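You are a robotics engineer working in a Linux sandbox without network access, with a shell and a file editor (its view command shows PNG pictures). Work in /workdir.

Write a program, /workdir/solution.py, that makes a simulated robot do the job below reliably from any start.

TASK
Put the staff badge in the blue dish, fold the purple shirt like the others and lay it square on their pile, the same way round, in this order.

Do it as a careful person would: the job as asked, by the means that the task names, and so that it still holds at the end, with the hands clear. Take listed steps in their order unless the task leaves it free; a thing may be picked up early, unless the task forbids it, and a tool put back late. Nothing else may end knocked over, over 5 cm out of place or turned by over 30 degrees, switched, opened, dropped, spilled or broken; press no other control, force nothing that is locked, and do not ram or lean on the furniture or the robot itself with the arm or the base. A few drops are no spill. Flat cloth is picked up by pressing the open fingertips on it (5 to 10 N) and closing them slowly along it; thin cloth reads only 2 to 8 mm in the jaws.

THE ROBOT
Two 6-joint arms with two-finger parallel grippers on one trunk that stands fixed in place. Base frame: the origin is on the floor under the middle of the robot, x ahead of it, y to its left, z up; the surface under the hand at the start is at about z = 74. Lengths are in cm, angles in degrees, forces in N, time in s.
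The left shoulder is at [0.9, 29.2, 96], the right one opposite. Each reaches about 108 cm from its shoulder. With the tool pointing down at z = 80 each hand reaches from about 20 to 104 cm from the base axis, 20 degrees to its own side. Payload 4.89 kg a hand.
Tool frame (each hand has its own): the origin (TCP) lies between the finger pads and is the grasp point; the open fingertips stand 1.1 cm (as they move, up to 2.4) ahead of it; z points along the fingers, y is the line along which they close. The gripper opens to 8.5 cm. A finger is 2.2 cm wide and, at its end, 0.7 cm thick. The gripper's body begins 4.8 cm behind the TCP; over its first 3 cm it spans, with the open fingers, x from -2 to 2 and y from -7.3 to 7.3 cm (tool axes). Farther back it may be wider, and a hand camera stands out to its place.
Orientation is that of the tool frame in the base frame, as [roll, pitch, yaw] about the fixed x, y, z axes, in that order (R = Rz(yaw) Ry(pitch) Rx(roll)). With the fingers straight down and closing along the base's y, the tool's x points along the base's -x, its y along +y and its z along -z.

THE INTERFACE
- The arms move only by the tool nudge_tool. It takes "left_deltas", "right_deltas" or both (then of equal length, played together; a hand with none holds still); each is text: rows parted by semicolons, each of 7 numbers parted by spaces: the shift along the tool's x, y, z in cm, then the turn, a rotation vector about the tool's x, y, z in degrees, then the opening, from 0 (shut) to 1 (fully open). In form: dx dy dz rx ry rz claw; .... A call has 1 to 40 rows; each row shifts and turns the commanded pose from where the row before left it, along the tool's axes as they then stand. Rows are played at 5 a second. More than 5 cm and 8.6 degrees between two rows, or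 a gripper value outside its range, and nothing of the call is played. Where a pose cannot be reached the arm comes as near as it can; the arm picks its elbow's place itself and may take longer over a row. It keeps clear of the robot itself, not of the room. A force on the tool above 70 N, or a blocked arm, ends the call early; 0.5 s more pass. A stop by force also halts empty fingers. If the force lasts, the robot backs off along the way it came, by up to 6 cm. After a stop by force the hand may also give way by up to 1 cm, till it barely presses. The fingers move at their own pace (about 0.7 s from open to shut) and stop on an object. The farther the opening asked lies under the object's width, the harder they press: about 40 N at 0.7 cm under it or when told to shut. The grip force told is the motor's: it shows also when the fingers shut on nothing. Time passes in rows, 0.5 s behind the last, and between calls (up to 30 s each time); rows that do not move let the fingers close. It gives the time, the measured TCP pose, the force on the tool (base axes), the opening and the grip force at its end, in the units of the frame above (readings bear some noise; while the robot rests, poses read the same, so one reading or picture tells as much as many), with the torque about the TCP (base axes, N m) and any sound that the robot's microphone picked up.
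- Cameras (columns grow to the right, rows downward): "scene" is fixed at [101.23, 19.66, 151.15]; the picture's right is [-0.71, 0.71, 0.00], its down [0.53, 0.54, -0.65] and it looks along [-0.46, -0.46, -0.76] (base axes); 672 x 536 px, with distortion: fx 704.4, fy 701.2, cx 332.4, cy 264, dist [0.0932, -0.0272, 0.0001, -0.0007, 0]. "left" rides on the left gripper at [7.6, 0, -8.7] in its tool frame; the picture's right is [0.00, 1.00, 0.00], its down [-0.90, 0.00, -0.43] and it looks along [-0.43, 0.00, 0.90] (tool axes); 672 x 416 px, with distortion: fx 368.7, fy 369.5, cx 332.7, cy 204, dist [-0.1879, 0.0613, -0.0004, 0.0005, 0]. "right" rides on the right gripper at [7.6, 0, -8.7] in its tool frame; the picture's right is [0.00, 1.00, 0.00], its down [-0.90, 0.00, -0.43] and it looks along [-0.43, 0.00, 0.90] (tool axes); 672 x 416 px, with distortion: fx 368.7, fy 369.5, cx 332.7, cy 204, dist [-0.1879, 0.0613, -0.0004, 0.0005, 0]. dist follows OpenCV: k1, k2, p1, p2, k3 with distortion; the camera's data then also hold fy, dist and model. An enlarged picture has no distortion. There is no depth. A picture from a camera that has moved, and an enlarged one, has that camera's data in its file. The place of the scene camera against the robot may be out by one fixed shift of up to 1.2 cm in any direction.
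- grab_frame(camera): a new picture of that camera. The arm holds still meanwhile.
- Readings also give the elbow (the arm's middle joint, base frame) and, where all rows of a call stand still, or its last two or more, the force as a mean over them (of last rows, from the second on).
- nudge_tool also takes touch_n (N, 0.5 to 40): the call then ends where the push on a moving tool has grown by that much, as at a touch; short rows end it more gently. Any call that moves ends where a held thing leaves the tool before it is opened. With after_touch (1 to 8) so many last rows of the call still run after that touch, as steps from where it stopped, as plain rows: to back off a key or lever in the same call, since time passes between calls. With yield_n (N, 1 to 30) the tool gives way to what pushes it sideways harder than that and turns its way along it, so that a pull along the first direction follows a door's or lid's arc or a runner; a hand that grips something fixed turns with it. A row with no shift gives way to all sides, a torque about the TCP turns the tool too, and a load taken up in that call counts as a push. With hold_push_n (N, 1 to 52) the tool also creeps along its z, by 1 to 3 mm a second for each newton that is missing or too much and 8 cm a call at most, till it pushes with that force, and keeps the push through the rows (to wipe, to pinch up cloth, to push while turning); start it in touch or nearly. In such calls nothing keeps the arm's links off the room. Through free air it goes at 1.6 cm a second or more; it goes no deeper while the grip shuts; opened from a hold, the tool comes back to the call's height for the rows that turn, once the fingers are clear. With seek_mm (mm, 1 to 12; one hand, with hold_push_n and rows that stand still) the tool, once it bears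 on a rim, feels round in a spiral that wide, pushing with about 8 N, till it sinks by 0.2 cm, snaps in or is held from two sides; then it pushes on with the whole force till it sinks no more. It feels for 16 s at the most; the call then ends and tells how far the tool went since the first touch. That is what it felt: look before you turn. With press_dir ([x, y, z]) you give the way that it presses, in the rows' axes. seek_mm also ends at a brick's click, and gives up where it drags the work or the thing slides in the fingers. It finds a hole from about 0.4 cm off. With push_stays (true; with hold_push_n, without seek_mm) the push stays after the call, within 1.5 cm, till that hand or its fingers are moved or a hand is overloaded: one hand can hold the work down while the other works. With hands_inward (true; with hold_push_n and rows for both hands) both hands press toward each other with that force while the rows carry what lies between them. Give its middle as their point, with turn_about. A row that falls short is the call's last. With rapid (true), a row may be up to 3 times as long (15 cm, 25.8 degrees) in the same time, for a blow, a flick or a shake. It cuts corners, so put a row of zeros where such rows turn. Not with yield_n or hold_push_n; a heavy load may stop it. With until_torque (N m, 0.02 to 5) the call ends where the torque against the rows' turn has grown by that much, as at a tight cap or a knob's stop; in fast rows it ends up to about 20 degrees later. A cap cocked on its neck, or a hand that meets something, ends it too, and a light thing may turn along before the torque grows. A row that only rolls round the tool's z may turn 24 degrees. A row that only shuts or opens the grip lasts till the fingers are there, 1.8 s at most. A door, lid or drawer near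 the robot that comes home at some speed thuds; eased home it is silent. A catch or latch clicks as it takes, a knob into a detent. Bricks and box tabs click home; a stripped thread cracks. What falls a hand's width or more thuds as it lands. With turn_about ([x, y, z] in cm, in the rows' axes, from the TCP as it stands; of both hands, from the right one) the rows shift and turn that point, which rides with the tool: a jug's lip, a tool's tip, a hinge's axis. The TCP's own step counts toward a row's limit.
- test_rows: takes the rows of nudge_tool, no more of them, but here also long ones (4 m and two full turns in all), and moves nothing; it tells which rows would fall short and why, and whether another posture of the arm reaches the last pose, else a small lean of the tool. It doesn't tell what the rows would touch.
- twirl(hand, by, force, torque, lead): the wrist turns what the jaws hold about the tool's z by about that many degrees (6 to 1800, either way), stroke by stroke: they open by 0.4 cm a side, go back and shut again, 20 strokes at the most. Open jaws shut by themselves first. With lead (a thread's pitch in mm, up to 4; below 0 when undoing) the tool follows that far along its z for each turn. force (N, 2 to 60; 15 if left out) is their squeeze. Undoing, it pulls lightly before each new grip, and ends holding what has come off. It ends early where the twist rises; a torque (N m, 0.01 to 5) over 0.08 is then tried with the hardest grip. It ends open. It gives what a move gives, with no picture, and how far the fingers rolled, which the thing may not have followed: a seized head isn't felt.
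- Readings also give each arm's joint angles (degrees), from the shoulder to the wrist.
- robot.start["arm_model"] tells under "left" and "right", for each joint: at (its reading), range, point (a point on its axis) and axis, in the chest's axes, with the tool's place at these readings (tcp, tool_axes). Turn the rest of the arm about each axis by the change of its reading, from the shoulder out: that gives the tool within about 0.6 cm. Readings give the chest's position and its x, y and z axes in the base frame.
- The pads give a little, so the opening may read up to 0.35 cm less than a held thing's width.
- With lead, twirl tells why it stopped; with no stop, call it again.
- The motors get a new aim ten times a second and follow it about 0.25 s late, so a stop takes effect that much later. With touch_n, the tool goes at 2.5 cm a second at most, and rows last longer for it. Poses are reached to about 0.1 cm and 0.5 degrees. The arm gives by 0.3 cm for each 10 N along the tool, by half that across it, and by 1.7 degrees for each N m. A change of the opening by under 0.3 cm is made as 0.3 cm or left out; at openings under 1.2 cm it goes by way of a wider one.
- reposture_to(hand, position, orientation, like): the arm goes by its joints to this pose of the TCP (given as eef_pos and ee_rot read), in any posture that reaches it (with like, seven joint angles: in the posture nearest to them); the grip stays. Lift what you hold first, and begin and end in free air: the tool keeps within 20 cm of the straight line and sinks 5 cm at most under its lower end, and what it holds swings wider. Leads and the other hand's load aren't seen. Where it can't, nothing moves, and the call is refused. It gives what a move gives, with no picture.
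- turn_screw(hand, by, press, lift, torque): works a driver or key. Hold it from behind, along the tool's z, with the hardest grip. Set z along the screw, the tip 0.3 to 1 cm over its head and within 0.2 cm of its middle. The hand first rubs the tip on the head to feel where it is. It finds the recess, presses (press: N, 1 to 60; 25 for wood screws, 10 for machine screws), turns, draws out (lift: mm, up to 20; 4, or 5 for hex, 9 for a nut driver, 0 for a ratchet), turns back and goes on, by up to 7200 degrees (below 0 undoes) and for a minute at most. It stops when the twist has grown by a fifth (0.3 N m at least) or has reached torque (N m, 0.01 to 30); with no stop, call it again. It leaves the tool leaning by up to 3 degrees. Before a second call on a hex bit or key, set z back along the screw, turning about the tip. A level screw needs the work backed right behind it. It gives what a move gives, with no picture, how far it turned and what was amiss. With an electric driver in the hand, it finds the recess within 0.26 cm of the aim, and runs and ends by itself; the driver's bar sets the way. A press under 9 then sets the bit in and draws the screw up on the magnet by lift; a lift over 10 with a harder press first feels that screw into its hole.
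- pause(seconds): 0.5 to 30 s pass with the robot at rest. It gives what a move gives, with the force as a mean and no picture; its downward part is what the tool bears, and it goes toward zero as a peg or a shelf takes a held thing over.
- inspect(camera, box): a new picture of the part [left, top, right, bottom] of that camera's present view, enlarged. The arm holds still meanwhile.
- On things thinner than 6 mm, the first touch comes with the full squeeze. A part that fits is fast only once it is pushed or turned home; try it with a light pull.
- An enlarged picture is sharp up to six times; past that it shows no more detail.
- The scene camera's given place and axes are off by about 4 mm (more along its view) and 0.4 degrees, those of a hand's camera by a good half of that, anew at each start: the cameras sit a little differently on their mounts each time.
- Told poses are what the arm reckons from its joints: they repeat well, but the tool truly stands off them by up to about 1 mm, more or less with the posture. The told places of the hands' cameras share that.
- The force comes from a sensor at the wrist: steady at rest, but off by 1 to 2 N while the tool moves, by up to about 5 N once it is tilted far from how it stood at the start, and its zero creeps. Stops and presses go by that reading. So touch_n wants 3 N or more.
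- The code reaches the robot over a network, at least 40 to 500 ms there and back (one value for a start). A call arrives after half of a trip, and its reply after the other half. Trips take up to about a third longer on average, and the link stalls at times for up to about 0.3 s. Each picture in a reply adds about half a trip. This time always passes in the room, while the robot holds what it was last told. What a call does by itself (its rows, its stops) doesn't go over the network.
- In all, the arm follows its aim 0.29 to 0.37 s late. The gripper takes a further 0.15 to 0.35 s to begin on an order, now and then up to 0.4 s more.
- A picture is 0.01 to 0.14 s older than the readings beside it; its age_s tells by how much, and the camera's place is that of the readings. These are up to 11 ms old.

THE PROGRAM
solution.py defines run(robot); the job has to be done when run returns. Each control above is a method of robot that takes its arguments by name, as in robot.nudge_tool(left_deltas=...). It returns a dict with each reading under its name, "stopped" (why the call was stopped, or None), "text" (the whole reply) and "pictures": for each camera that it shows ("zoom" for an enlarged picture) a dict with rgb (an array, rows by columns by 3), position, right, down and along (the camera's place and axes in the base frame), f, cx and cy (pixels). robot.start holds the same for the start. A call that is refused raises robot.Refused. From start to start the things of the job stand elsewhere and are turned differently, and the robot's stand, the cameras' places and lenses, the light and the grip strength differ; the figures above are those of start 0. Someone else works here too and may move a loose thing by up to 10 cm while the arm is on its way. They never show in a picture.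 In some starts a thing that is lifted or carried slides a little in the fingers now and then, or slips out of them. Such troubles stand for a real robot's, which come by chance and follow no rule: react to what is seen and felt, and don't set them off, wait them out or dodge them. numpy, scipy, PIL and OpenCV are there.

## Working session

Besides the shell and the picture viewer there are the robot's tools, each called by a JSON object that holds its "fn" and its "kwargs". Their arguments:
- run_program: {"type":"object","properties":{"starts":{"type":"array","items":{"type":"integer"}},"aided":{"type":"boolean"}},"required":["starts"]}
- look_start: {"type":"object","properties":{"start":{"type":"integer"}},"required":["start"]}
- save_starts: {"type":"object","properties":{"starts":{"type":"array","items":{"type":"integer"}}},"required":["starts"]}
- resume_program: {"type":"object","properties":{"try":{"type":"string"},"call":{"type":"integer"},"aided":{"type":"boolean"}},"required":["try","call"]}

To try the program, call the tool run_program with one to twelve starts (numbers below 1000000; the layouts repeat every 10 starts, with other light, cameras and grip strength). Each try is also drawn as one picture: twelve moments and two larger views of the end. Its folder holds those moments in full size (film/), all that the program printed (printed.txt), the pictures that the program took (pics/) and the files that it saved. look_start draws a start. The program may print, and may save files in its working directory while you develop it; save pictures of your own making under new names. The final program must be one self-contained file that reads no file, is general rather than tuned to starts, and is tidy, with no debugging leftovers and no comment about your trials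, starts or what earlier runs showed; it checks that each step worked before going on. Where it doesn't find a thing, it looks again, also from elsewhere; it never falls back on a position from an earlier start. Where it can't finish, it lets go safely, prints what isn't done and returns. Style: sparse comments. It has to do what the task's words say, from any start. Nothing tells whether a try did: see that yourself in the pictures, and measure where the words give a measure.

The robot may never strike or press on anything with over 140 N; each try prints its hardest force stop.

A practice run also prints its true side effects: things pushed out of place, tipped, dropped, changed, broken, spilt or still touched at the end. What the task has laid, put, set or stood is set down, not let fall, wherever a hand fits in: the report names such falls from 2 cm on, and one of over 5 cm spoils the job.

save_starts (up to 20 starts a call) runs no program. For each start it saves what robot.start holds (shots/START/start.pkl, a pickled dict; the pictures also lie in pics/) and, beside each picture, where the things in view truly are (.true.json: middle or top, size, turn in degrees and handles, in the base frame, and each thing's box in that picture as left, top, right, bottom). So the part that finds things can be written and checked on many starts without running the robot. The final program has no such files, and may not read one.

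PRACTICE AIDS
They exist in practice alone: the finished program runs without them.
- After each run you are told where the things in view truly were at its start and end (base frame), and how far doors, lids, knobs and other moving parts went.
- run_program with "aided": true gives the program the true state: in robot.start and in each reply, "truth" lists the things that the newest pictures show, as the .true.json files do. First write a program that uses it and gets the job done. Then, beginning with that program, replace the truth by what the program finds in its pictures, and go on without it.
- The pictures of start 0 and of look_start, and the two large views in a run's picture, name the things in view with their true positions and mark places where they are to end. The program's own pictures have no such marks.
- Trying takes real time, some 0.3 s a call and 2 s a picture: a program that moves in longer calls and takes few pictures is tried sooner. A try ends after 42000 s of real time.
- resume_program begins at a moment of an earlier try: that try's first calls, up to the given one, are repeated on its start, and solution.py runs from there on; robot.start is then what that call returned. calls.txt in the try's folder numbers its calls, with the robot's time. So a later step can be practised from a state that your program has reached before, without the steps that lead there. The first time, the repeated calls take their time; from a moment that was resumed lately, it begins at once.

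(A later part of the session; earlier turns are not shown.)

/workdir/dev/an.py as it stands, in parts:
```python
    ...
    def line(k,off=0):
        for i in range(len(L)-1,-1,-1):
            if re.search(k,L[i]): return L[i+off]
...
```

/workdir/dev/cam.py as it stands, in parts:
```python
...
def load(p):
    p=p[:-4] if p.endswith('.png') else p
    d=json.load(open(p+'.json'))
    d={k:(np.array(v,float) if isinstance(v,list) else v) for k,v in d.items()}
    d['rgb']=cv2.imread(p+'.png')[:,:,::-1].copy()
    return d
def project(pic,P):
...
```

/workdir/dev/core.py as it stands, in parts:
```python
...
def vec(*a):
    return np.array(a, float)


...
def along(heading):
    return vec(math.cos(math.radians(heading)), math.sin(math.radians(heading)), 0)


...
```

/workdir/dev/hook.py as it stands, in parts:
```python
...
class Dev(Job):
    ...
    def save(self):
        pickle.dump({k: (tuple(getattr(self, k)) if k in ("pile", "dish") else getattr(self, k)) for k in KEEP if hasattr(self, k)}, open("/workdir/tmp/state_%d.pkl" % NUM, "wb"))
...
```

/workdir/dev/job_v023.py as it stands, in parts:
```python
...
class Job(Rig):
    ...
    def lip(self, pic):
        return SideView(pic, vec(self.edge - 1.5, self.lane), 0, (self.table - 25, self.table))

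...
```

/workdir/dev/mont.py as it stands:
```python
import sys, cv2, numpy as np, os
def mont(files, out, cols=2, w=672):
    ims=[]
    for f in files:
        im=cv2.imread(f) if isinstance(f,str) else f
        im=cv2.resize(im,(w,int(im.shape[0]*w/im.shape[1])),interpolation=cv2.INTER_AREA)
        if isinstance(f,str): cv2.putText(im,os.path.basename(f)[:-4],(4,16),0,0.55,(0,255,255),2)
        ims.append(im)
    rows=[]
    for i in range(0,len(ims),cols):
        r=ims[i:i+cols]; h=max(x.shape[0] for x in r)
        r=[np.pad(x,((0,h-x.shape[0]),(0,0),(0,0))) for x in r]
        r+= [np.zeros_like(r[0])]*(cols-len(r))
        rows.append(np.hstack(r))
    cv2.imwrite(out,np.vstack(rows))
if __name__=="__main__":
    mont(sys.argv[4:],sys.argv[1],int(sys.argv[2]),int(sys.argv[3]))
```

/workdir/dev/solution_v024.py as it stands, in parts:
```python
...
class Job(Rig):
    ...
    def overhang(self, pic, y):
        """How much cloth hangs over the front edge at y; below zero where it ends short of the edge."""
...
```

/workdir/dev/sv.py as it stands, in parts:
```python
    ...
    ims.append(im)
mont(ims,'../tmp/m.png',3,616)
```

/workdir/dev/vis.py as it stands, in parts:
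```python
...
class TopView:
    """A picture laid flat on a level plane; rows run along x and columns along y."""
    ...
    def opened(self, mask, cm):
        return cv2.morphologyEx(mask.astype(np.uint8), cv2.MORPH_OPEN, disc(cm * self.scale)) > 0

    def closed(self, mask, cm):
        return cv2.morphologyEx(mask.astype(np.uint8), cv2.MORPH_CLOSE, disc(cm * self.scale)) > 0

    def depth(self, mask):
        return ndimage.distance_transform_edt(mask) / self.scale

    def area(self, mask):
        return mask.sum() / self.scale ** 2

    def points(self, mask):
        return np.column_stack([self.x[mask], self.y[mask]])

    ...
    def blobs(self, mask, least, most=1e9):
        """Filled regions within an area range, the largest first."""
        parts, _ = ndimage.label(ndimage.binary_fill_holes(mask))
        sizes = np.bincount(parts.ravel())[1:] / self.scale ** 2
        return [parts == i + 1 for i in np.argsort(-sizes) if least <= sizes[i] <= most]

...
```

View /workdir/tmp/m1.png

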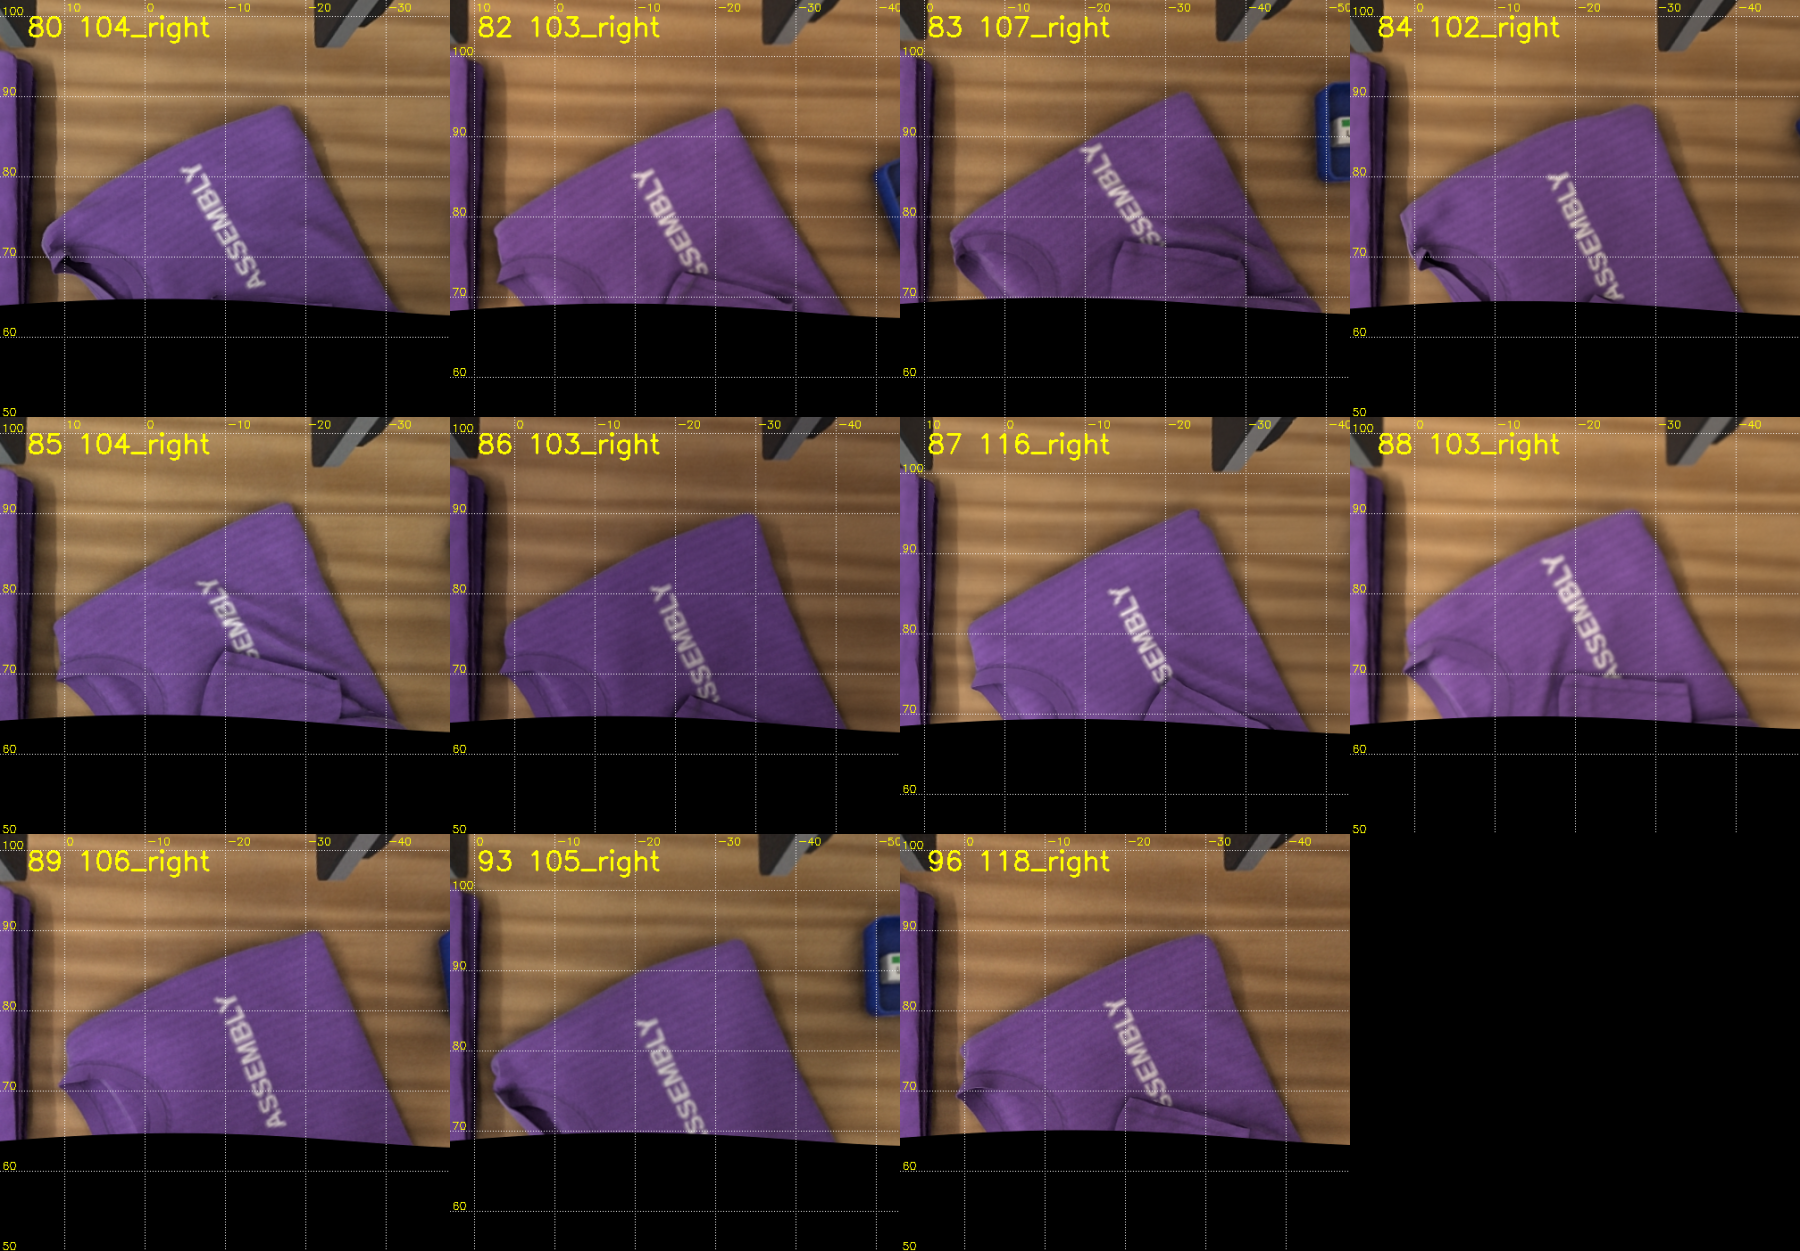

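View /workdir/tmp/m.png

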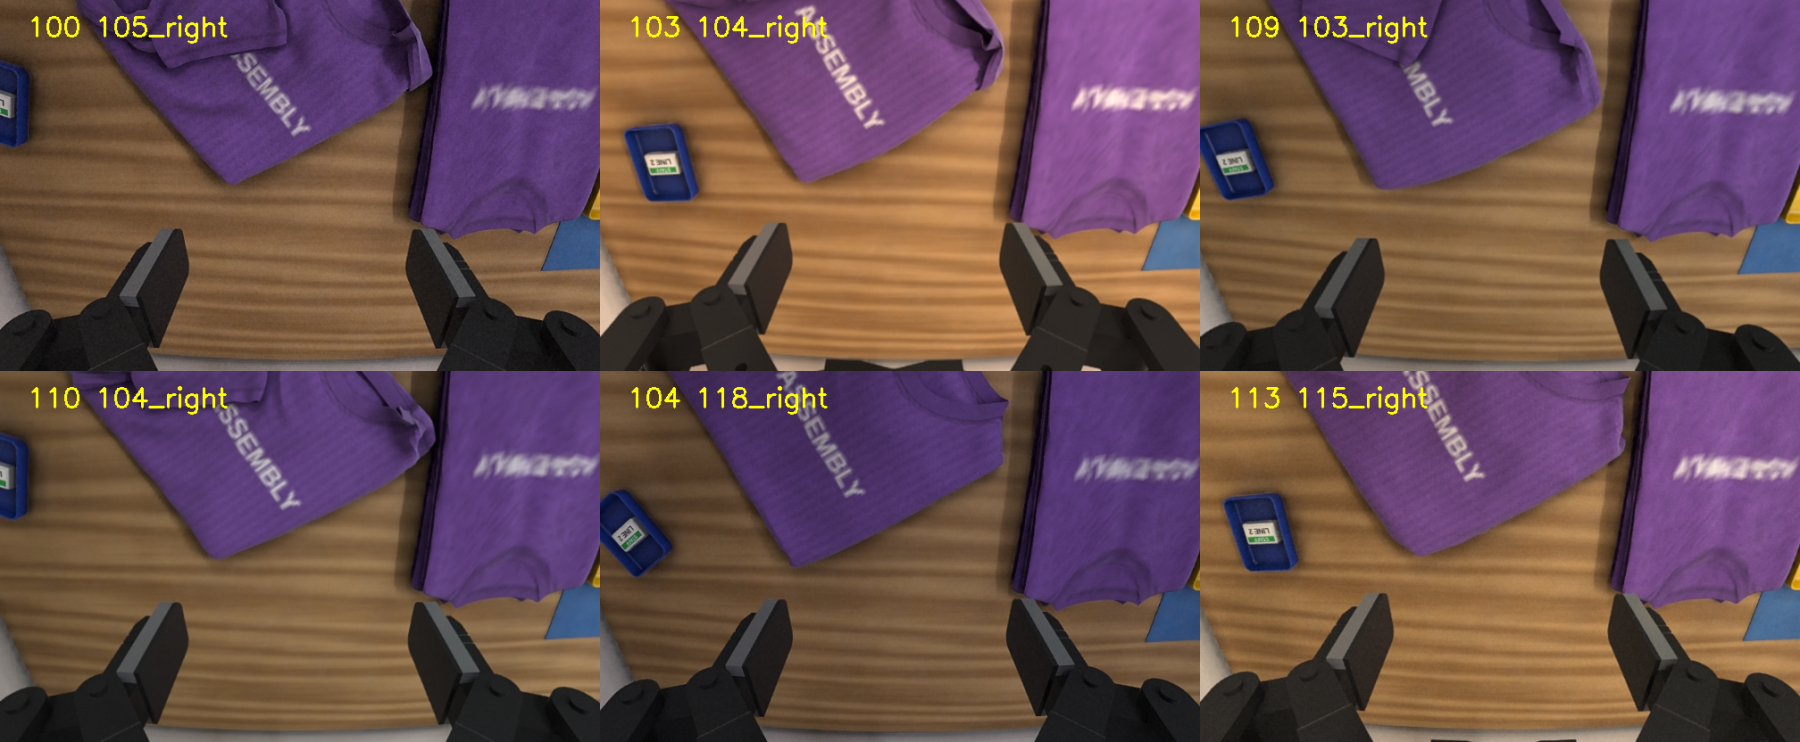

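```bash
cd /workdir/dev; cat cam.py | head -50; grep -h -E "overhangs|rim |hooked|corner|side hang|laid|cross" ../runs/023_start83/printed.txt | cut -c1-230; for d in ../runs/022_start6[01]; do ls $d/pics | grep png | tr '\n' ' '; echo; done; grep -l -A1 "side hang" ../runs/*/printed.txt | while read f; do grep -A1 "side hang" $f | grep -q "true own" && echo $f; done | tail; for n in 100 102 103 104 106; do python3 -c "
import json;d=json.load(open('../runs/024_start$n/pics/000_scene.json'));print(d['position'],d['along'],d['f'])"; done
```

```text
import json, cv2, numpy as np
def load(p):
    p=p[:-4] if p.endswith('.png') else p
    d=json.load(open(p+'.json'))
    d={k:(np.array(v,float) if isinstance(v,list) else v) for k,v in d.items()}
    d['rgb']=cv2.imread(p+'.png')[:,:,::-1].copy()
    return d
def project(pic,P):
    d=np.asarray(P,float)-pic['position']
    z=d@pic['along']; zz=np.maximum(z,1e-3)
    x=d@pic['right']/zz; y=d@pic['down']/zz
    r2=x*x+y*y
    ok=(z>0.5)&(r2<1.9)
    if 'dist' in pic:
        k1,k2,p1,p2,k3=pic['dist']
        f=1+k1*r2+k2*r2*r2+k3*r2**3
        x,y=x*f+2*p1*x*y+p2*(r2+2*x*x), y*f+p1*(r2+2*y*y)+2*p2*x*y
    u=pic['f']*x+pic['cx']; v=pic.get('fy',pic['f'])*y+pic['cy']
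    return np.stack([np.where(ok,u,-1e3),np.where(ok,v,-1e3)],-1)
def ortho(pic,z=74.0,x0=45,x1=145,y0=-80,y1=80,s=6,grid=True):
    xs=x1-(np.arange(int((x1-x0)*s))+.5)/s; ys=y1-(np.arange(int((y1-y0)*s))+.5)/s
    P=np.stack(np.broadcast_arrays(xs[:,None],ys[None,:],z),-1)
    uv=project(pic,P).astype(np.float32)
    im=cv2.remap(pic['rgb'],uv[...,0],uv[...,1],cv2.INTER_LINEAR)
    if grid:
        for x in range(int(np.ceil(x0/10))*10,int(x1)+1,10):
            r=int((x1-x)*s); im[r:r+1,::3]=(255,255,255); cv2.putText(im,str(x),(2,r-2),0,.4,(255,255,0),1)
        for y in range(int(np.ceil(y0/10))*10,int(y1)+1,10):
            c=int((y1-y)*s); im[::3,c:c+1]=(255,255,255); cv2.putText(im,str(y),(c+2,12),0,.4,(255,255,0),1)
    return im
#60 t133 r5525 hem laid || l (61.7 -7.4 75.8) w0.28 F(2.3 1.9 0.6) | r (61.6 -46.3 75.9) w0.31 F(0.5 -2.4 0.1)
#63 t136 r5709 overhangs (10.6 10.3 9.6 7.6 6.1 6.1 6.8 2.0 -8.0) 16.5 || l (48.9 -11.1 91.4) w8.49 F(1.5 0.9 0.5) | r (55.0 -46.4 80.4) w3.01 F(0.4 -2.9 -0.6)
#66 t142 r5727 rim 22.8 25.5 || l (48.9 4.9 91.4) w8.49 F(1.1 0.5 0.8) | r (69.8 -16.8 105.9) w8.53 F(0.0 -0.8 0.1)
#68 t154 r5972 hooked || l (64.5 -10.3 74.5) w0.43 F(3.9 2.1 4.7) | r (88.2 -5.1 77.0) w4.00 F(-0.1 -0.5 1.0)
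#70 t158 r6300 corner || l (64.5 -10.3 74.5) w0.43 F(4.0 2.5 5.2) | r (88.2 -5.1 74.4) w0.31 F(-0.2 -1.6 9.3)
#75 t167 r6816 side hang || l (69.8 -17.4 127.6) w0.40 F(3.9 4.2 -2.1) | r (81.6 -37.7 132.0) w0.31 F(0.0 -0.2 -1.0)
#79 t176 r7402 side laid || l (59.9 -23.1 78.1) w0.40 F(3.9 4.0 -1.5) | r (67.6 -45.6 78.9) w0.28 F(0.2 0.0 0.3)
#82 t183 r7647 laid -14.9 (-0.0 -0.4 -0.4 -0.3 -0.1 0.1 0.5) (35.1 35.7 36.3 36.1 35.5 29.4 17.9) || l (58.5 21.6 105.8) w8.53 F(-0.2 -0.3 0.2) | r (82.2 -18.0 107.9) w8.53 F(-0.3 -0.3 0.3)
#83 t183 r7649 cross (-14.9 -15.0 -14.8 -14.6 -14.4 -14.5) || l (58.5 21.6 105.8) w8.53 F(-0.2 -0.3 0.2) | r (82.2 -18.0 107.9) w8.53 F(-0.3 -0.3 0.3)
000_left.png 000_right.png 000_scene.png 002_left.png 003_right.png 013_left.png 017_right.png 025_right.png 031_right.png 034_right.png 045_left.png 047_left.png 049_left.png 052_left.png 060_scene.png 067_left.png 068_right.png 079_scene.png 082_left.png 086_right.png 092_scene.png 096_scene.png 101_scene.png 104_right.png 105_scene.png 112_scene.png 115_scene.png 119_scene.png 128_left.png 130_right.png 134_left.png 
000_left.png 000_right.png 000_scene.png 002_left.png 003_right.png 013_left.png 018_right.png 025_right.png 032_right.png 035_right.png 045_left.png 048_left.png 050_left.png 053_left.png 061_scene.png 068_left.png 069_right.png 080_scene.png 083_left.png 087_right.png 093_scene.png 097_scene.png 102_scene.png 105_right.png 106_scene.png 113_scene.png 116_scene.png 120_scene.png 129_left.png 131_right.png 135_left.png 
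../runs/022_start63/printed.txt
../runs/022_start65/printed.txt
../runs/022_start66/printed.txt
../runs/022_start67/printed.txt
../runs/022_start68/printed.txt
../runs/022_start69/printed.txt
../runs/022_start70/printed.txt
../runs/022_start72/printed.txt
../runs/022_start74/printed.txt
../runs/022_start78/printed.txt
[116.37, 22.59, 185.32] [-0.4666, -0.3703, -0.8032] 718.3
[118.85, -12.8, 153.14] [-0.6565, -0.1469, -0.7399] 575.1
[118.29, 6.46, 149.0] [-0.5804, -0.434, -0.689] 595.6
[64.24, 40.03, 141.45] [-0.0302, -0.8038, -0.5941] 718.3
[106.92, 22.75, 146.88] [-0.5173, -0.532, -0.6704] 642.0
```

```bash
cd /workdir/dev; cat > ft.py <<'E'
import glob, sys, pickle, numpy as np
from cam import load as ld, ortho
from mont import mont
G={}; exec(open('/workdir/dev/solution_v024.py').read(),G); globals().update({k:v for k,v in G.items() if k!='load'})
np.set_printoptions(precision=1,suppress=True,linewidth=220)
OFF={0:(0,0),1:(0,0),5:(0,0),2:(5,-5),7:(5,-5),3:(5,-15),4:(0,-10),6:(0,-10),8:(0,-10),9:(0,-10)}
def L(f):
    p=ld(f); p['on_hand']='scene' not in f; return p
def pics(d):
    """front, cross, drape pictures"""
    R=sorted(glob.glob(d+'/pics/*_right.png')); Ls=sorted(glob.glob(d+'/pics/*_left.png'))
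    num=lambda f:int(f.split('/')[-1][:3])
    # hem pictures: left/right pairs with consecutive numbers
    hem=[f for f in R if any(num(f)-num(g)==1 for g in Ls) and num(f)>50]
    rest=[f for f in R if num(f)>num(hem[-1])]
    if len(rest)<2: return None
    front=[g for g in Ls if num(g)<num(rest[0])][-1]
    return front,rest[0],rest[1],hem[-1],[g for g in Ls if num(g)<num(hem[-1])][-1]
def runs(pat):
    for d in sorted(glob.glob('../runs/%s_start*'%pat)):
        try: p=pics(d)
        except IndexError: p=None
        if p: yield int(d.split('start')[-1]),d,p
class J(Job):
    def __init__(s): pass
def job(n,front):
    j=J(); o=OFF[n%10]; j.table=74; j.edge=front['position'][0]+24; j.lane=front['position'][1]-20
    j.edge=59.9+o[0]; j.beside_pile=28.9+o[1]-14.3
    return j
E
cat > f1.py <<'E'
from ft import *
ims=[]
for n,d,(fr,cr,dr,hr,hl) in runs(sys.argv[1]):
    p=L(fr); j=job(n,p)
    s=np.arange(30,-14,-0.1); z=np.arange(78,58,-0.1)
    P=np.stack(np.broadcast_arrays(j.edge-1.5,j.lane+s[None,:],z[:,None]),-1)
    uv=project(p,P).astype(np.float32); im=cv2.remap(p['rgb'],uv[...,0],uv[...,1],cv2.INTER_LINEAR)[:,:,::-1].copy()
    for y in range(-10,30,10): im[::4,int((30-y)*10)]=255
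    for zz in (74.6,69.6,64.6): im[int((78-zz)*10),::4]=255
    out=np.clip(min(u+(j.overhang(p,j.lane+u)-4.5)/0.6 for u in range(13,18)),16,21)
    cv2.line(im,(int((30-out)*10),30),(int((30-out)*10),80),(0,0,255),2)
    cv2.putText(im,"%d"%n,(10,190),0,.8,(0,255,255),2); ims.append(im)
mont(ims,'../tmp/m.png',4,440)
E
python3 f1.py '02[234]'
```

```text
(no output)
```

View /workdir/tmp/m.png

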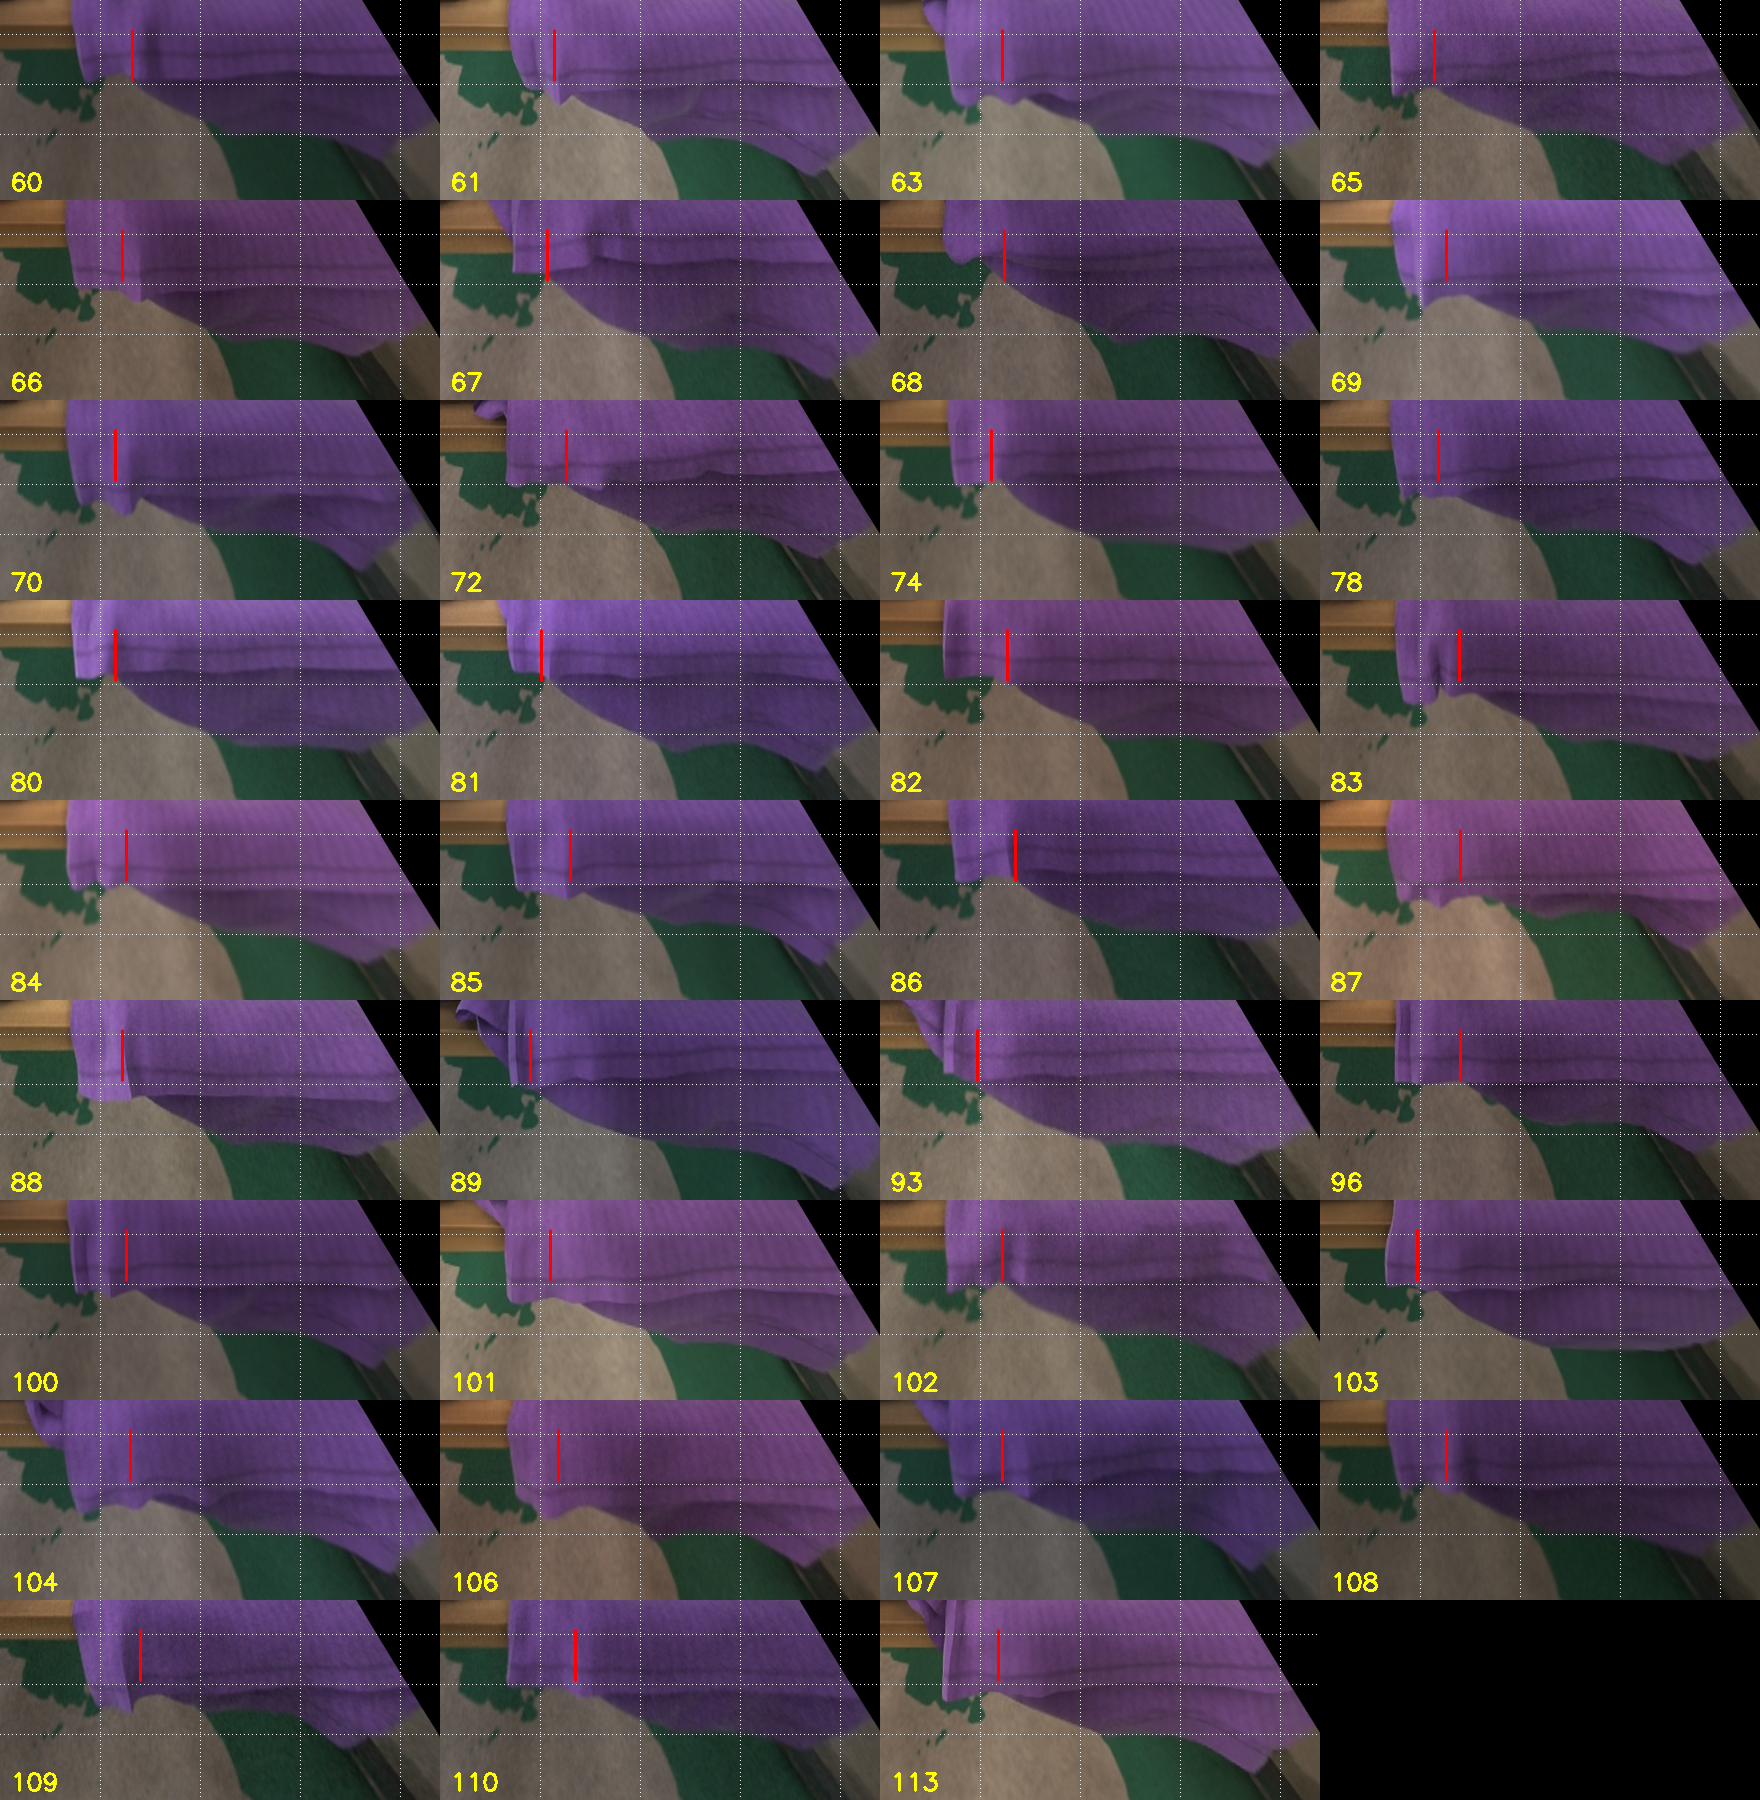

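```bash
cd /workdir/dev; grep -n -E "^SLANT|crease = vec|body = grip|return \{\"left\": out|corner = vec|out = np.clip|self.width_wanted, self" job_v022.py job_v023.py job_v021.py | cut -c1-170; cat > f2.py <<'E'
from ft import *
rows=[]
print("  n   out  rimL  rimR rimmid hemL  foldx foldsk | s0   crease t(3,10,18,26)   cross°  print°  Yt-rim  Ys-s0 shoulder | hang0 hang12")
for n,d,(fr,cr,dr,hr,hl) in runs(sys.argv[1]):
    p=L(fr); j=job(n,p)
    out=np.clip(min(u+(j.overhang(p,j.lane+u)-4.5)/0.6 for u in range(13,18)),16,21)
    v=j.lip(p); hemL=v.s[v.low<72.5].max()
    h0,h12=j.overhang(p,j.lane),j.overhang(p,j.lane+12)
    v=TopView(L(cr),75.2,((j.edge-1,j.edge+48),(j.lane-30,j.beside_pile-1.2)))
    b=v.blobs(v.opened(v.cloth,.5),150)[0]; s,t=(v.points(b)-(j.edge,j.lane)).T
    us=np.arange(-6,17,2); fs=[s[abs(t-u)<1].max() for u in us]; fold=np.median([s[abs(t-u)<1].max() for u in range(-8,9,2)])-.2
    sk=np.degrees(np.polyfit(us,fs,1)[0])
    rl=np.median([t[abs(s-fold+k)<.3].max(initial=0) for k in (1.5,2,2.6,3.2,4)])
    rr=np.median([t[abs(s-fold+k)<.3].min(initial=0) for k in (1.5,2,2.6,3.2,4)])
    rm=np.median([t[abs(s-fold+k)<.3].max(initial=0) for k in (7,8,9,10)])
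    span=fold-2.4-0.4
    mid=vec(j.edge+18,j.beside_pile-9.5,74)-span/2*along(120)
    v=TopView(L(dr),75.2,((j.edge-1,j.edge+48),(j.lane-30,j.beside_pile-1.2)),8)
    b=v.blobs(v.opened(v.cloth,.5),150)[0]; P=v.points(b)-mid[:2]; s,t=P@along(120)[:2],P@along(210)[:2]
    rim=lambda at: np.median([t[abs(s-at-k)<.3].min(initial=99) for k in (-1,-.5,0,.5,1)])
    s0=np.median([s[abs(t-rim(-4)-k)<.4].min(initial=99) for k in range(3,9)])
    ks=np.arange(4,24,2); cs=[s[abs(t-rim(-4)-k)<.4].min() for k in ks]; ca=-np.degrees(np.polyfit(ks,cs,1)[0])
    m=(v.depth(b)>1)&(v.light>np.median(v.light[b])+.35); m=v.blobs(v.closed(m,1),3)[0]&m
    Q=v.points(m)-mid[:2]; qs,qt=Q@along(120)[:2],Q@along(210)[:2]
    ks=np.arange(np.percentile(qt,1)+.8,np.percentile(qt,99)-.8,.5); mm=[(qs[abs(qt-k)<.9].min()+qs[abs(qt-k)<.9].max())/2 for k in ks]
    pa=-np.degrees(np.polyfit(ks,mm,1)[0]); yt=np.percentile(qt,.5)
    sh=s[abs(t-rim(s0+27.7)-2)<.5].max()-s0
    R=[rim(s0+k) for k in (3,10,18,26)]
    row=[n,out,rl,rr,rm,hemL,fold,sk,s0,*R,ca,pa,yt-rim(mm[0]),mm[0]-s0,sh,h0,h12]; rows.append(row)
    print("%3d"%n,*("%5.1f"%x for x in row[1:8]),"|",*("%5.1f"%x for x in row[8:18]),"|",*("%5.1f"%x for x in row[18:]))
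np.save('../tmp/rows.npy',rows)
E
python3 f2.py '02[234]'
```

```text
job_v022.py:9:SLANT = 120
job_v022.py:104:        self.width_wanted, self.length_wanted = self.pile.short + 0.8, self.pile.long + 1.2
job_v022.py:487:        out = np.clip(min(u + (self.overhang(pic, self.lane + u) - 4.5) / 0.6 for u in range(13, 18)), 16, 21)
job_v022.py:496:        corner = vec(self.fold + fold - 2.4, min(self.lane + rim, self.beside_pile - 3.4))
job_v022.py:509:        return {"left": out - SKEW, "right": corner[1] - 3.4 - self.lane}
job_v022.py:516:        crease = vec(self.edge + NEAR, self.beside_pile - 9.5, self.table) - span / 2 * along(SLANT)
job_v022.py:518:        body = grip + self.width_wanted / 2 + CREASE
job_v023.py:6:SLANT = 120  # the heading of the first side fold, which both arms can reach
job_v023.py:94:        self.width_wanted, self.length_wanted = self.pile.short + 0.8, self.pile.long + 1.2
job_v023.py:491:        out = np.clip(min(u + (self.overhang(pic, self.lane + u) - 4.5) / 0.6 for u in range(13, 18)), 16, 21)
job_v023.py:500:        corner = vec(self.fold + fold - 2.4, min(self.lane + rim, self.beside_pile - 3.4))
job_v023.py:513:        return {"left": out - 1.65, "right": corner[1] - 3.4 - self.lane}
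job_v023.py:520:        crease = vec(self.edge + 18, self.beside_pile - 9.5, self.table) - span / 2 * along(SLANT)
job_v023.py:522:        body = grip + self.width_wanted / 2 + 4.4
job_v021.py:9:SLANT = 120
job_v021.py:101:        self.width_wanted, self.length_wanted = self.pile.short + 1.3, self.pile.long + 1.3
job_v021.py:491:        corner = vec(self.fold + fold - 2.4, min(self.lane + rim, self.beside_pile - 3.4))
job_v021.py:505:        crease = vec(self.edge + NEAR, self.beside_pile - 9.5, self.table) - span / 2 * along(SLANT)
job_v021.py:507:        body = grip + self.width_wanted / 2 + CREASE
  n   out  rimL  rimR rimmid hemL  foldx foldsk | s0   crease t(3,10,18,26)   cross°  print°  Yt-rim  Ys-s0 shoulder | hang0 hang12
 60  16.7  23.8 -23.2  26.6  22.0  25.8   0.5 | -15.2   1.3  -0.4  -0.9  -1.2  -7.1   4.9   4.9  14.4  34.7 |   9.6   7.1
 61  18.6  23.5 -22.5  23.2  22.5  25.8  -1.8 | -14.9  -2.8  -3.3  -3.5  -3.3  -1.7   3.0   5.3  15.0  34.0 |  10.3   7.8/workdir/dev/f2.py:26: RankWarning: Polyfit may be poorly conditioned
  pa=-np.degrees(np.polyfit(ks,mm,1)[0]); yt=np.percentile(qt,.5)
Traceback (most recent call last):
  File "/workdir/dev/f2.py", line 23, in <module>
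    m=(v.depth(b)>1)&(v.light>np.median(v.light[b])+.35); m=v.blobs(v.closed(m,1),3)[0]&m
                                                            ~~~~~~~~~~~~~~~~~~~~~~~~^^^
IndexError: list index out of range
```

```bash
cd /workdir/dev; grep -E "SKEW|NEAR|CREASE" x1_v022.py job_v022.py | cut -c1-200 | head -12; for d in ../runs/022_start*; do head -1 $d/printed.txt; done; python3 - <<'E'
s=open('f2.py').read()
s=s.replace("m=v.blobs(v.closed(m,1),3)[0]&m","\n    if v.area(m)<5: continue\n    m=v.blobs(v.closed(m,1.5),1)[0]&m")
s=s.replace("ks=np.arange(np.percentile(qt,1)+.8,np.percentile(qt,99)-.8,.5); mm=[(qs[abs(qt-k)<.9].min()+qs[abs(qt-k)<.9].max())/2 for k in ks]","ks=np.arange(np.percentile(qt,1)+1,np.percentile(qt,99)-1.5,.5); mm=[(qs[abs(qt-k)<1.1].min()+qs[abs(qt-k)<1.1].max())/2 for k in ks]")
s=s.replace("v.light>np.median(v.light[b])+.35","(v.light>np.median(v.light[b])+.2)&(v.b<np.median(v.b[b])-.12)").replace("(v.depth(b)>1)","(v.depth(ndimage.binary_fill_holes(v.closed(b,3)))>1)")
open('f2.py','w').write(s)
E
python3 f2.py '02[234]'
```

```text
job_v022.py:NEAR = 18
job_v022.py:CREASE = 5.1
job_v022.py:SKEW = 1.65
job_v022.py:        return {"left": out - SKEW, "right": corner[1] - 3.4 - self.lane}
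job_v022.py:        crease = vec(self.edge + NEAR, self.beside_pile - 9.5, self.table) - span / 2 * along(SLANT)
job_v022.py:        body = grip + self.width_wanted / 2 + CREASE
variant {}
variant {'DEPTH': 3.2, 'SHEAR': 1.5}
variant {'SHEAR': 1.5, 'LEAVE': [(1.5, 0, 0.6), (5, 0.5, 0.6)]}
variant {'PIN': 0.5, 'DEPTH': 4.6, 'LEAVE': [(1.5, 0, 0.6), (5, 0.5, 0.6)]}
variant {'DEPTH': 3.2, 'LEAVE': [(1.5, 0, 0.6), (5, 0.5, 0.6)]}
variant {'PIN': 0.5, 'DEPTH': 4.6, 'SHEAR': 1.5}
variant {'SHEAR': 1.5}
variant {'DEPTH': 3.2}
variant {'PIN': 0.5, 'DEPTH': 4.6, 'SHEAR': 1.5, 'LEAVE': [(1.5, 0, 0.6), (5, 0.5, 0.6)]}
variant {'LEAVE': [(1.5, 0, 0.6), (5, 0.5, 0.6)]}
variant {'PIN': 0.5, 'DEPTH': 4.6}
variant {'DEPTH': 3.2, 'SHEAR': 1.5, 'LEAVE': [(1.5, 0, 0.6), (5, 0.5, 0.6)]}
  n   out  rimL  rimR rimmid hemL  foldx foldsk | s0   crease t(3,10,18,26)   cross°  print°  Yt-rim  Ys-s0 shoulder | hang0 hang12
 60  16.7  23.8 -23.2  26.6  22.0  25.8   0.5 | -15.2   1.3  -0.4  -0.9  -1.2  -7.1  -4.6   4.9  14.5  34.7 |   9.6   7.1
 61  18.6  23.5 -22.5  23.2  22.5  25.8  -1.8 | -14.9  -2.8  -3.3  -3.5  -3.3  -1.7   3.1   5.1  15.0  34.0 |  10.3   7.8
 63  17.7  23.0 -24.7  23.5  23.2  26.3  -2.3 | -16.5  -0.0  -0.8  -1.1  -1.1  -6.3  -2.5   6.2  14.6  34.7 |   9.8   7.3
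 65  18.6  25.2 -23.8  25.2  22.8  26.1  -0.3 | -17.1  -0.3  -1.4  -2.0  -2.3  -7.8  -2.7   6.7  16.1  34.9 |  10.3   7.8
 66  17.7  22.8 -24.2  23.4  22.8  26.1  -1.6 | -15.4  -0.3  -2.8  -4.0  -4.1  -4.8  -6.9   7.4  12.8  33.3 |  10.3   7.8
 67  19.2  22.5 -25.0  22.6  22.5  26.8  -1.6 | -18.1  -0.1  -1.6  -2.4  -3.2  -9.6  -9.0   6.7  15.5  34.8 |  10.8   8.8
 68  17.6  22.5 -23.2  23.5  22.8  26.6  -1.8 | -16.5   0.9  -0.7  -1.4  -1.7  -8.7  -6.1   6.8  14.5  33.8 |   9.6   7.3
 69  17.3  23.0 -22.2  23.3  22.2  25.8  -2.1 | -15.4   0.4  -1.0  -1.8  -1.9  -1.5   3.8   3.8  14.4  33.8 |   9.6   7.1
 70  18.5  23.5 -23.0  23.1  23.0  25.8  -2.2 | -14.3  -0.8  -1.3  -1.5  -1.0  -0.1   4.2   3.6  13.1  33.8 |   9.8   7.8
 72  17.3  24.2 -25.5  24.0  23.2  26.8  -1.4 | -16.0   0.2  -1.3  -2.1  -2.6  -7.3  -4.5   6.7  14.6  34.0 |   9.1   7.1
 74  18.8  22.8 -22.5  24.0  22.8  26.3  -2.1 | -16.2   0.4  -1.1  -1.9  -2.0  -9.5  -5.1   5.2  14.1  34.6 |  10.6   8.6
 78  18.2  24.2 -22.0  24.8  22.5  26.1  -2.2 | -17.1   0.3  -0.9  -1.4  -1.6  -8.6  -3.3   5.3  14.1  34.1 |   9.3   7.6
 80  18.4  22.3 -22.2  23.3  22.5  26.1  -1.1 | -14.0   0.9  -0.4  -1.1  -1.1  -3.0  -0.5   3.0  14.6  35.6 |  10.8   8.1
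 81  19.8  23.8 -24.5  24.3  23.0  26.3  -0.0 | -13.2  -0.3  -1.0  -1.2  -1.0  -1.1   0.4   2.0  14.6  35.0 |  10.3   8.8
 82  17.2  24.0 -21.7  24.1  23.5  26.3  -0.9 | -12.6   0.8  -0.2  -0.7  -0.8  -0.8  -0.6   3.2  13.3  33.6 |   9.8   7.3
 83  16.1  22.8 -25.2  23.0  22.2  25.8  -0.9 | -15.1  -0.2  -0.6  -0.5  -0.3  -1.7   3.8   0.4  14.2  35.5 |  10.3   6.6
 84  17.3  24.5 -22.8  24.2  23.2  25.3  -0.8 | -15.3   1.1  -0.9  -1.7  -2.2  -6.9  -4.7   5.5  14.2  34.3 |  10.1   7.3
 85  16.9  23.0 -23.5  24.0  22.8  25.6  -1.9 | -15.6  -1.1  -1.8  -2.1  -2.2  -5.3   1.1   4.8  13.9  33.9 |   8.6   6.8
 86  16.5  24.0 -22.5  23.8  22.5  26.3  -0.2 | -16.1   0.7  -0.6  -1.3  -1.4  -9.1  -5.0   4.8  14.8  35.6 |   9.3   6.6
 87  16.0  24.2 -24.8  24.2  23.0  26.1  -0.9 | -16.0   0.4  -0.3  -0.7  -0.8  -4.9  -2.9   5.0  13.8  33.4 |   7.3   6.3
 88  17.7  22.3 -21.7  22.9  22.2  25.8  -0.3 | -14.8  -0.6  -1.7  -2.5  -2.3  -3.7  -2.8   2.0  12.3  33.4 |  10.6   7.6
 89  21.0  23.8 -23.0  23.8  24.0  26.1  -1.2 | -17.7   1.8   0.1  -1.2  -1.6  -6.5  -8.3   4.6  14.3  35.1 |  11.1   9.3
 93  20.2  25.3 -22.2  25.0  24.0  26.3  -1.2 | -14.4   1.2  -0.4  -1.0  -0.9  -7.5  -5.0   5.4  15.7  35.7 |  10.8   9.1
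 96  16.0  22.5 -22.5  23.2  22.5  26.6  -1.8 | -16.2   1.3   0.0  -0.7  -1.0  -8.0  -4.5   4.1  14.5  34.7 |   8.6   6.3
100  17.3  22.5 -23.8  23.1  22.8  26.1  -2.3 | -10.1  -1.2  -1.6  -1.7  -1.6   7.8   8.3   2.2  13.8  32.0 |   9.6   7.3
101  19.0  23.5 -24.0  24.0  23.2  25.6  -1.5 | -14.1   1.4   0.4   0.1   0.4  -2.2   1.4   3.9  13.8  34.9 |  10.6   8.3
102  17.7  23.7 -22.8  23.6  23.2  25.1  -0.0 | -10.8   0.8  -0.2  -0.6  -0.3   0.7   2.2   2.8  14.2  32.8 |  10.1   7.6
103  20.2  25.2 -19.5  24.6  23.5  25.1  -1.0 | -13.0   1.3   0.2   0.2   1.3   0.7  -0.7   3.6  13.4  31.9 |  11.1   9.1
104  16.9  25.2 -23.5  25.0  23.2  25.3  -2.2 | -15.1  -0.0  -0.8  -1.1  -1.0  -3.8  -2.3   5.8  13.5  33.4 |   9.6   6.8
106  18.2  24.8 -24.0  24.2  22.8  25.1  -1.3 | -15.4   0.9   0.1  -0.3  -0.2  -4.8   3.3   4.1  14.3  33.7 |   9.6   8.1
107  17.7  24.3 -25.2  24.3  22.8  26.1  -1.8 | -13.6  -0.3  -0.9  -1.1  -1.0  -1.8   2.5   4.3  15.2  35.0 |   9.1   7.6
108  17.3  22.0 -23.2  22.6  22.5  26.3  -1.4 | -17.5   0.7  -0.8  -1.7  -2.1  -8.2  -1.9   4.1  14.6  34.7 |   9.8   7.3
109  16.0  22.5 -21.5  23.0  21.8  26.3  -1.0 | -15.8   0.5  -1.4  -2.3  -2.8  -6.0  -3.2   7.0  13.4  33.6 |   8.1   6.1
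110  16.5  22.2 -23.0  23.0  23.2  25.6  -1.8 | -11.9  -0.7  -1.6  -2.2  -2.5   3.1   3.6   2.8  13.9  32.8 |   9.3   6.8
113  18.2  25.0 -23.8  25.0  23.8  25.1  -1.2 | -12.5  -0.0  -1.0  -1.3  -1.3  -0.4  -2.6   6.6  14.3  33.6 |  10.1   8.1
```

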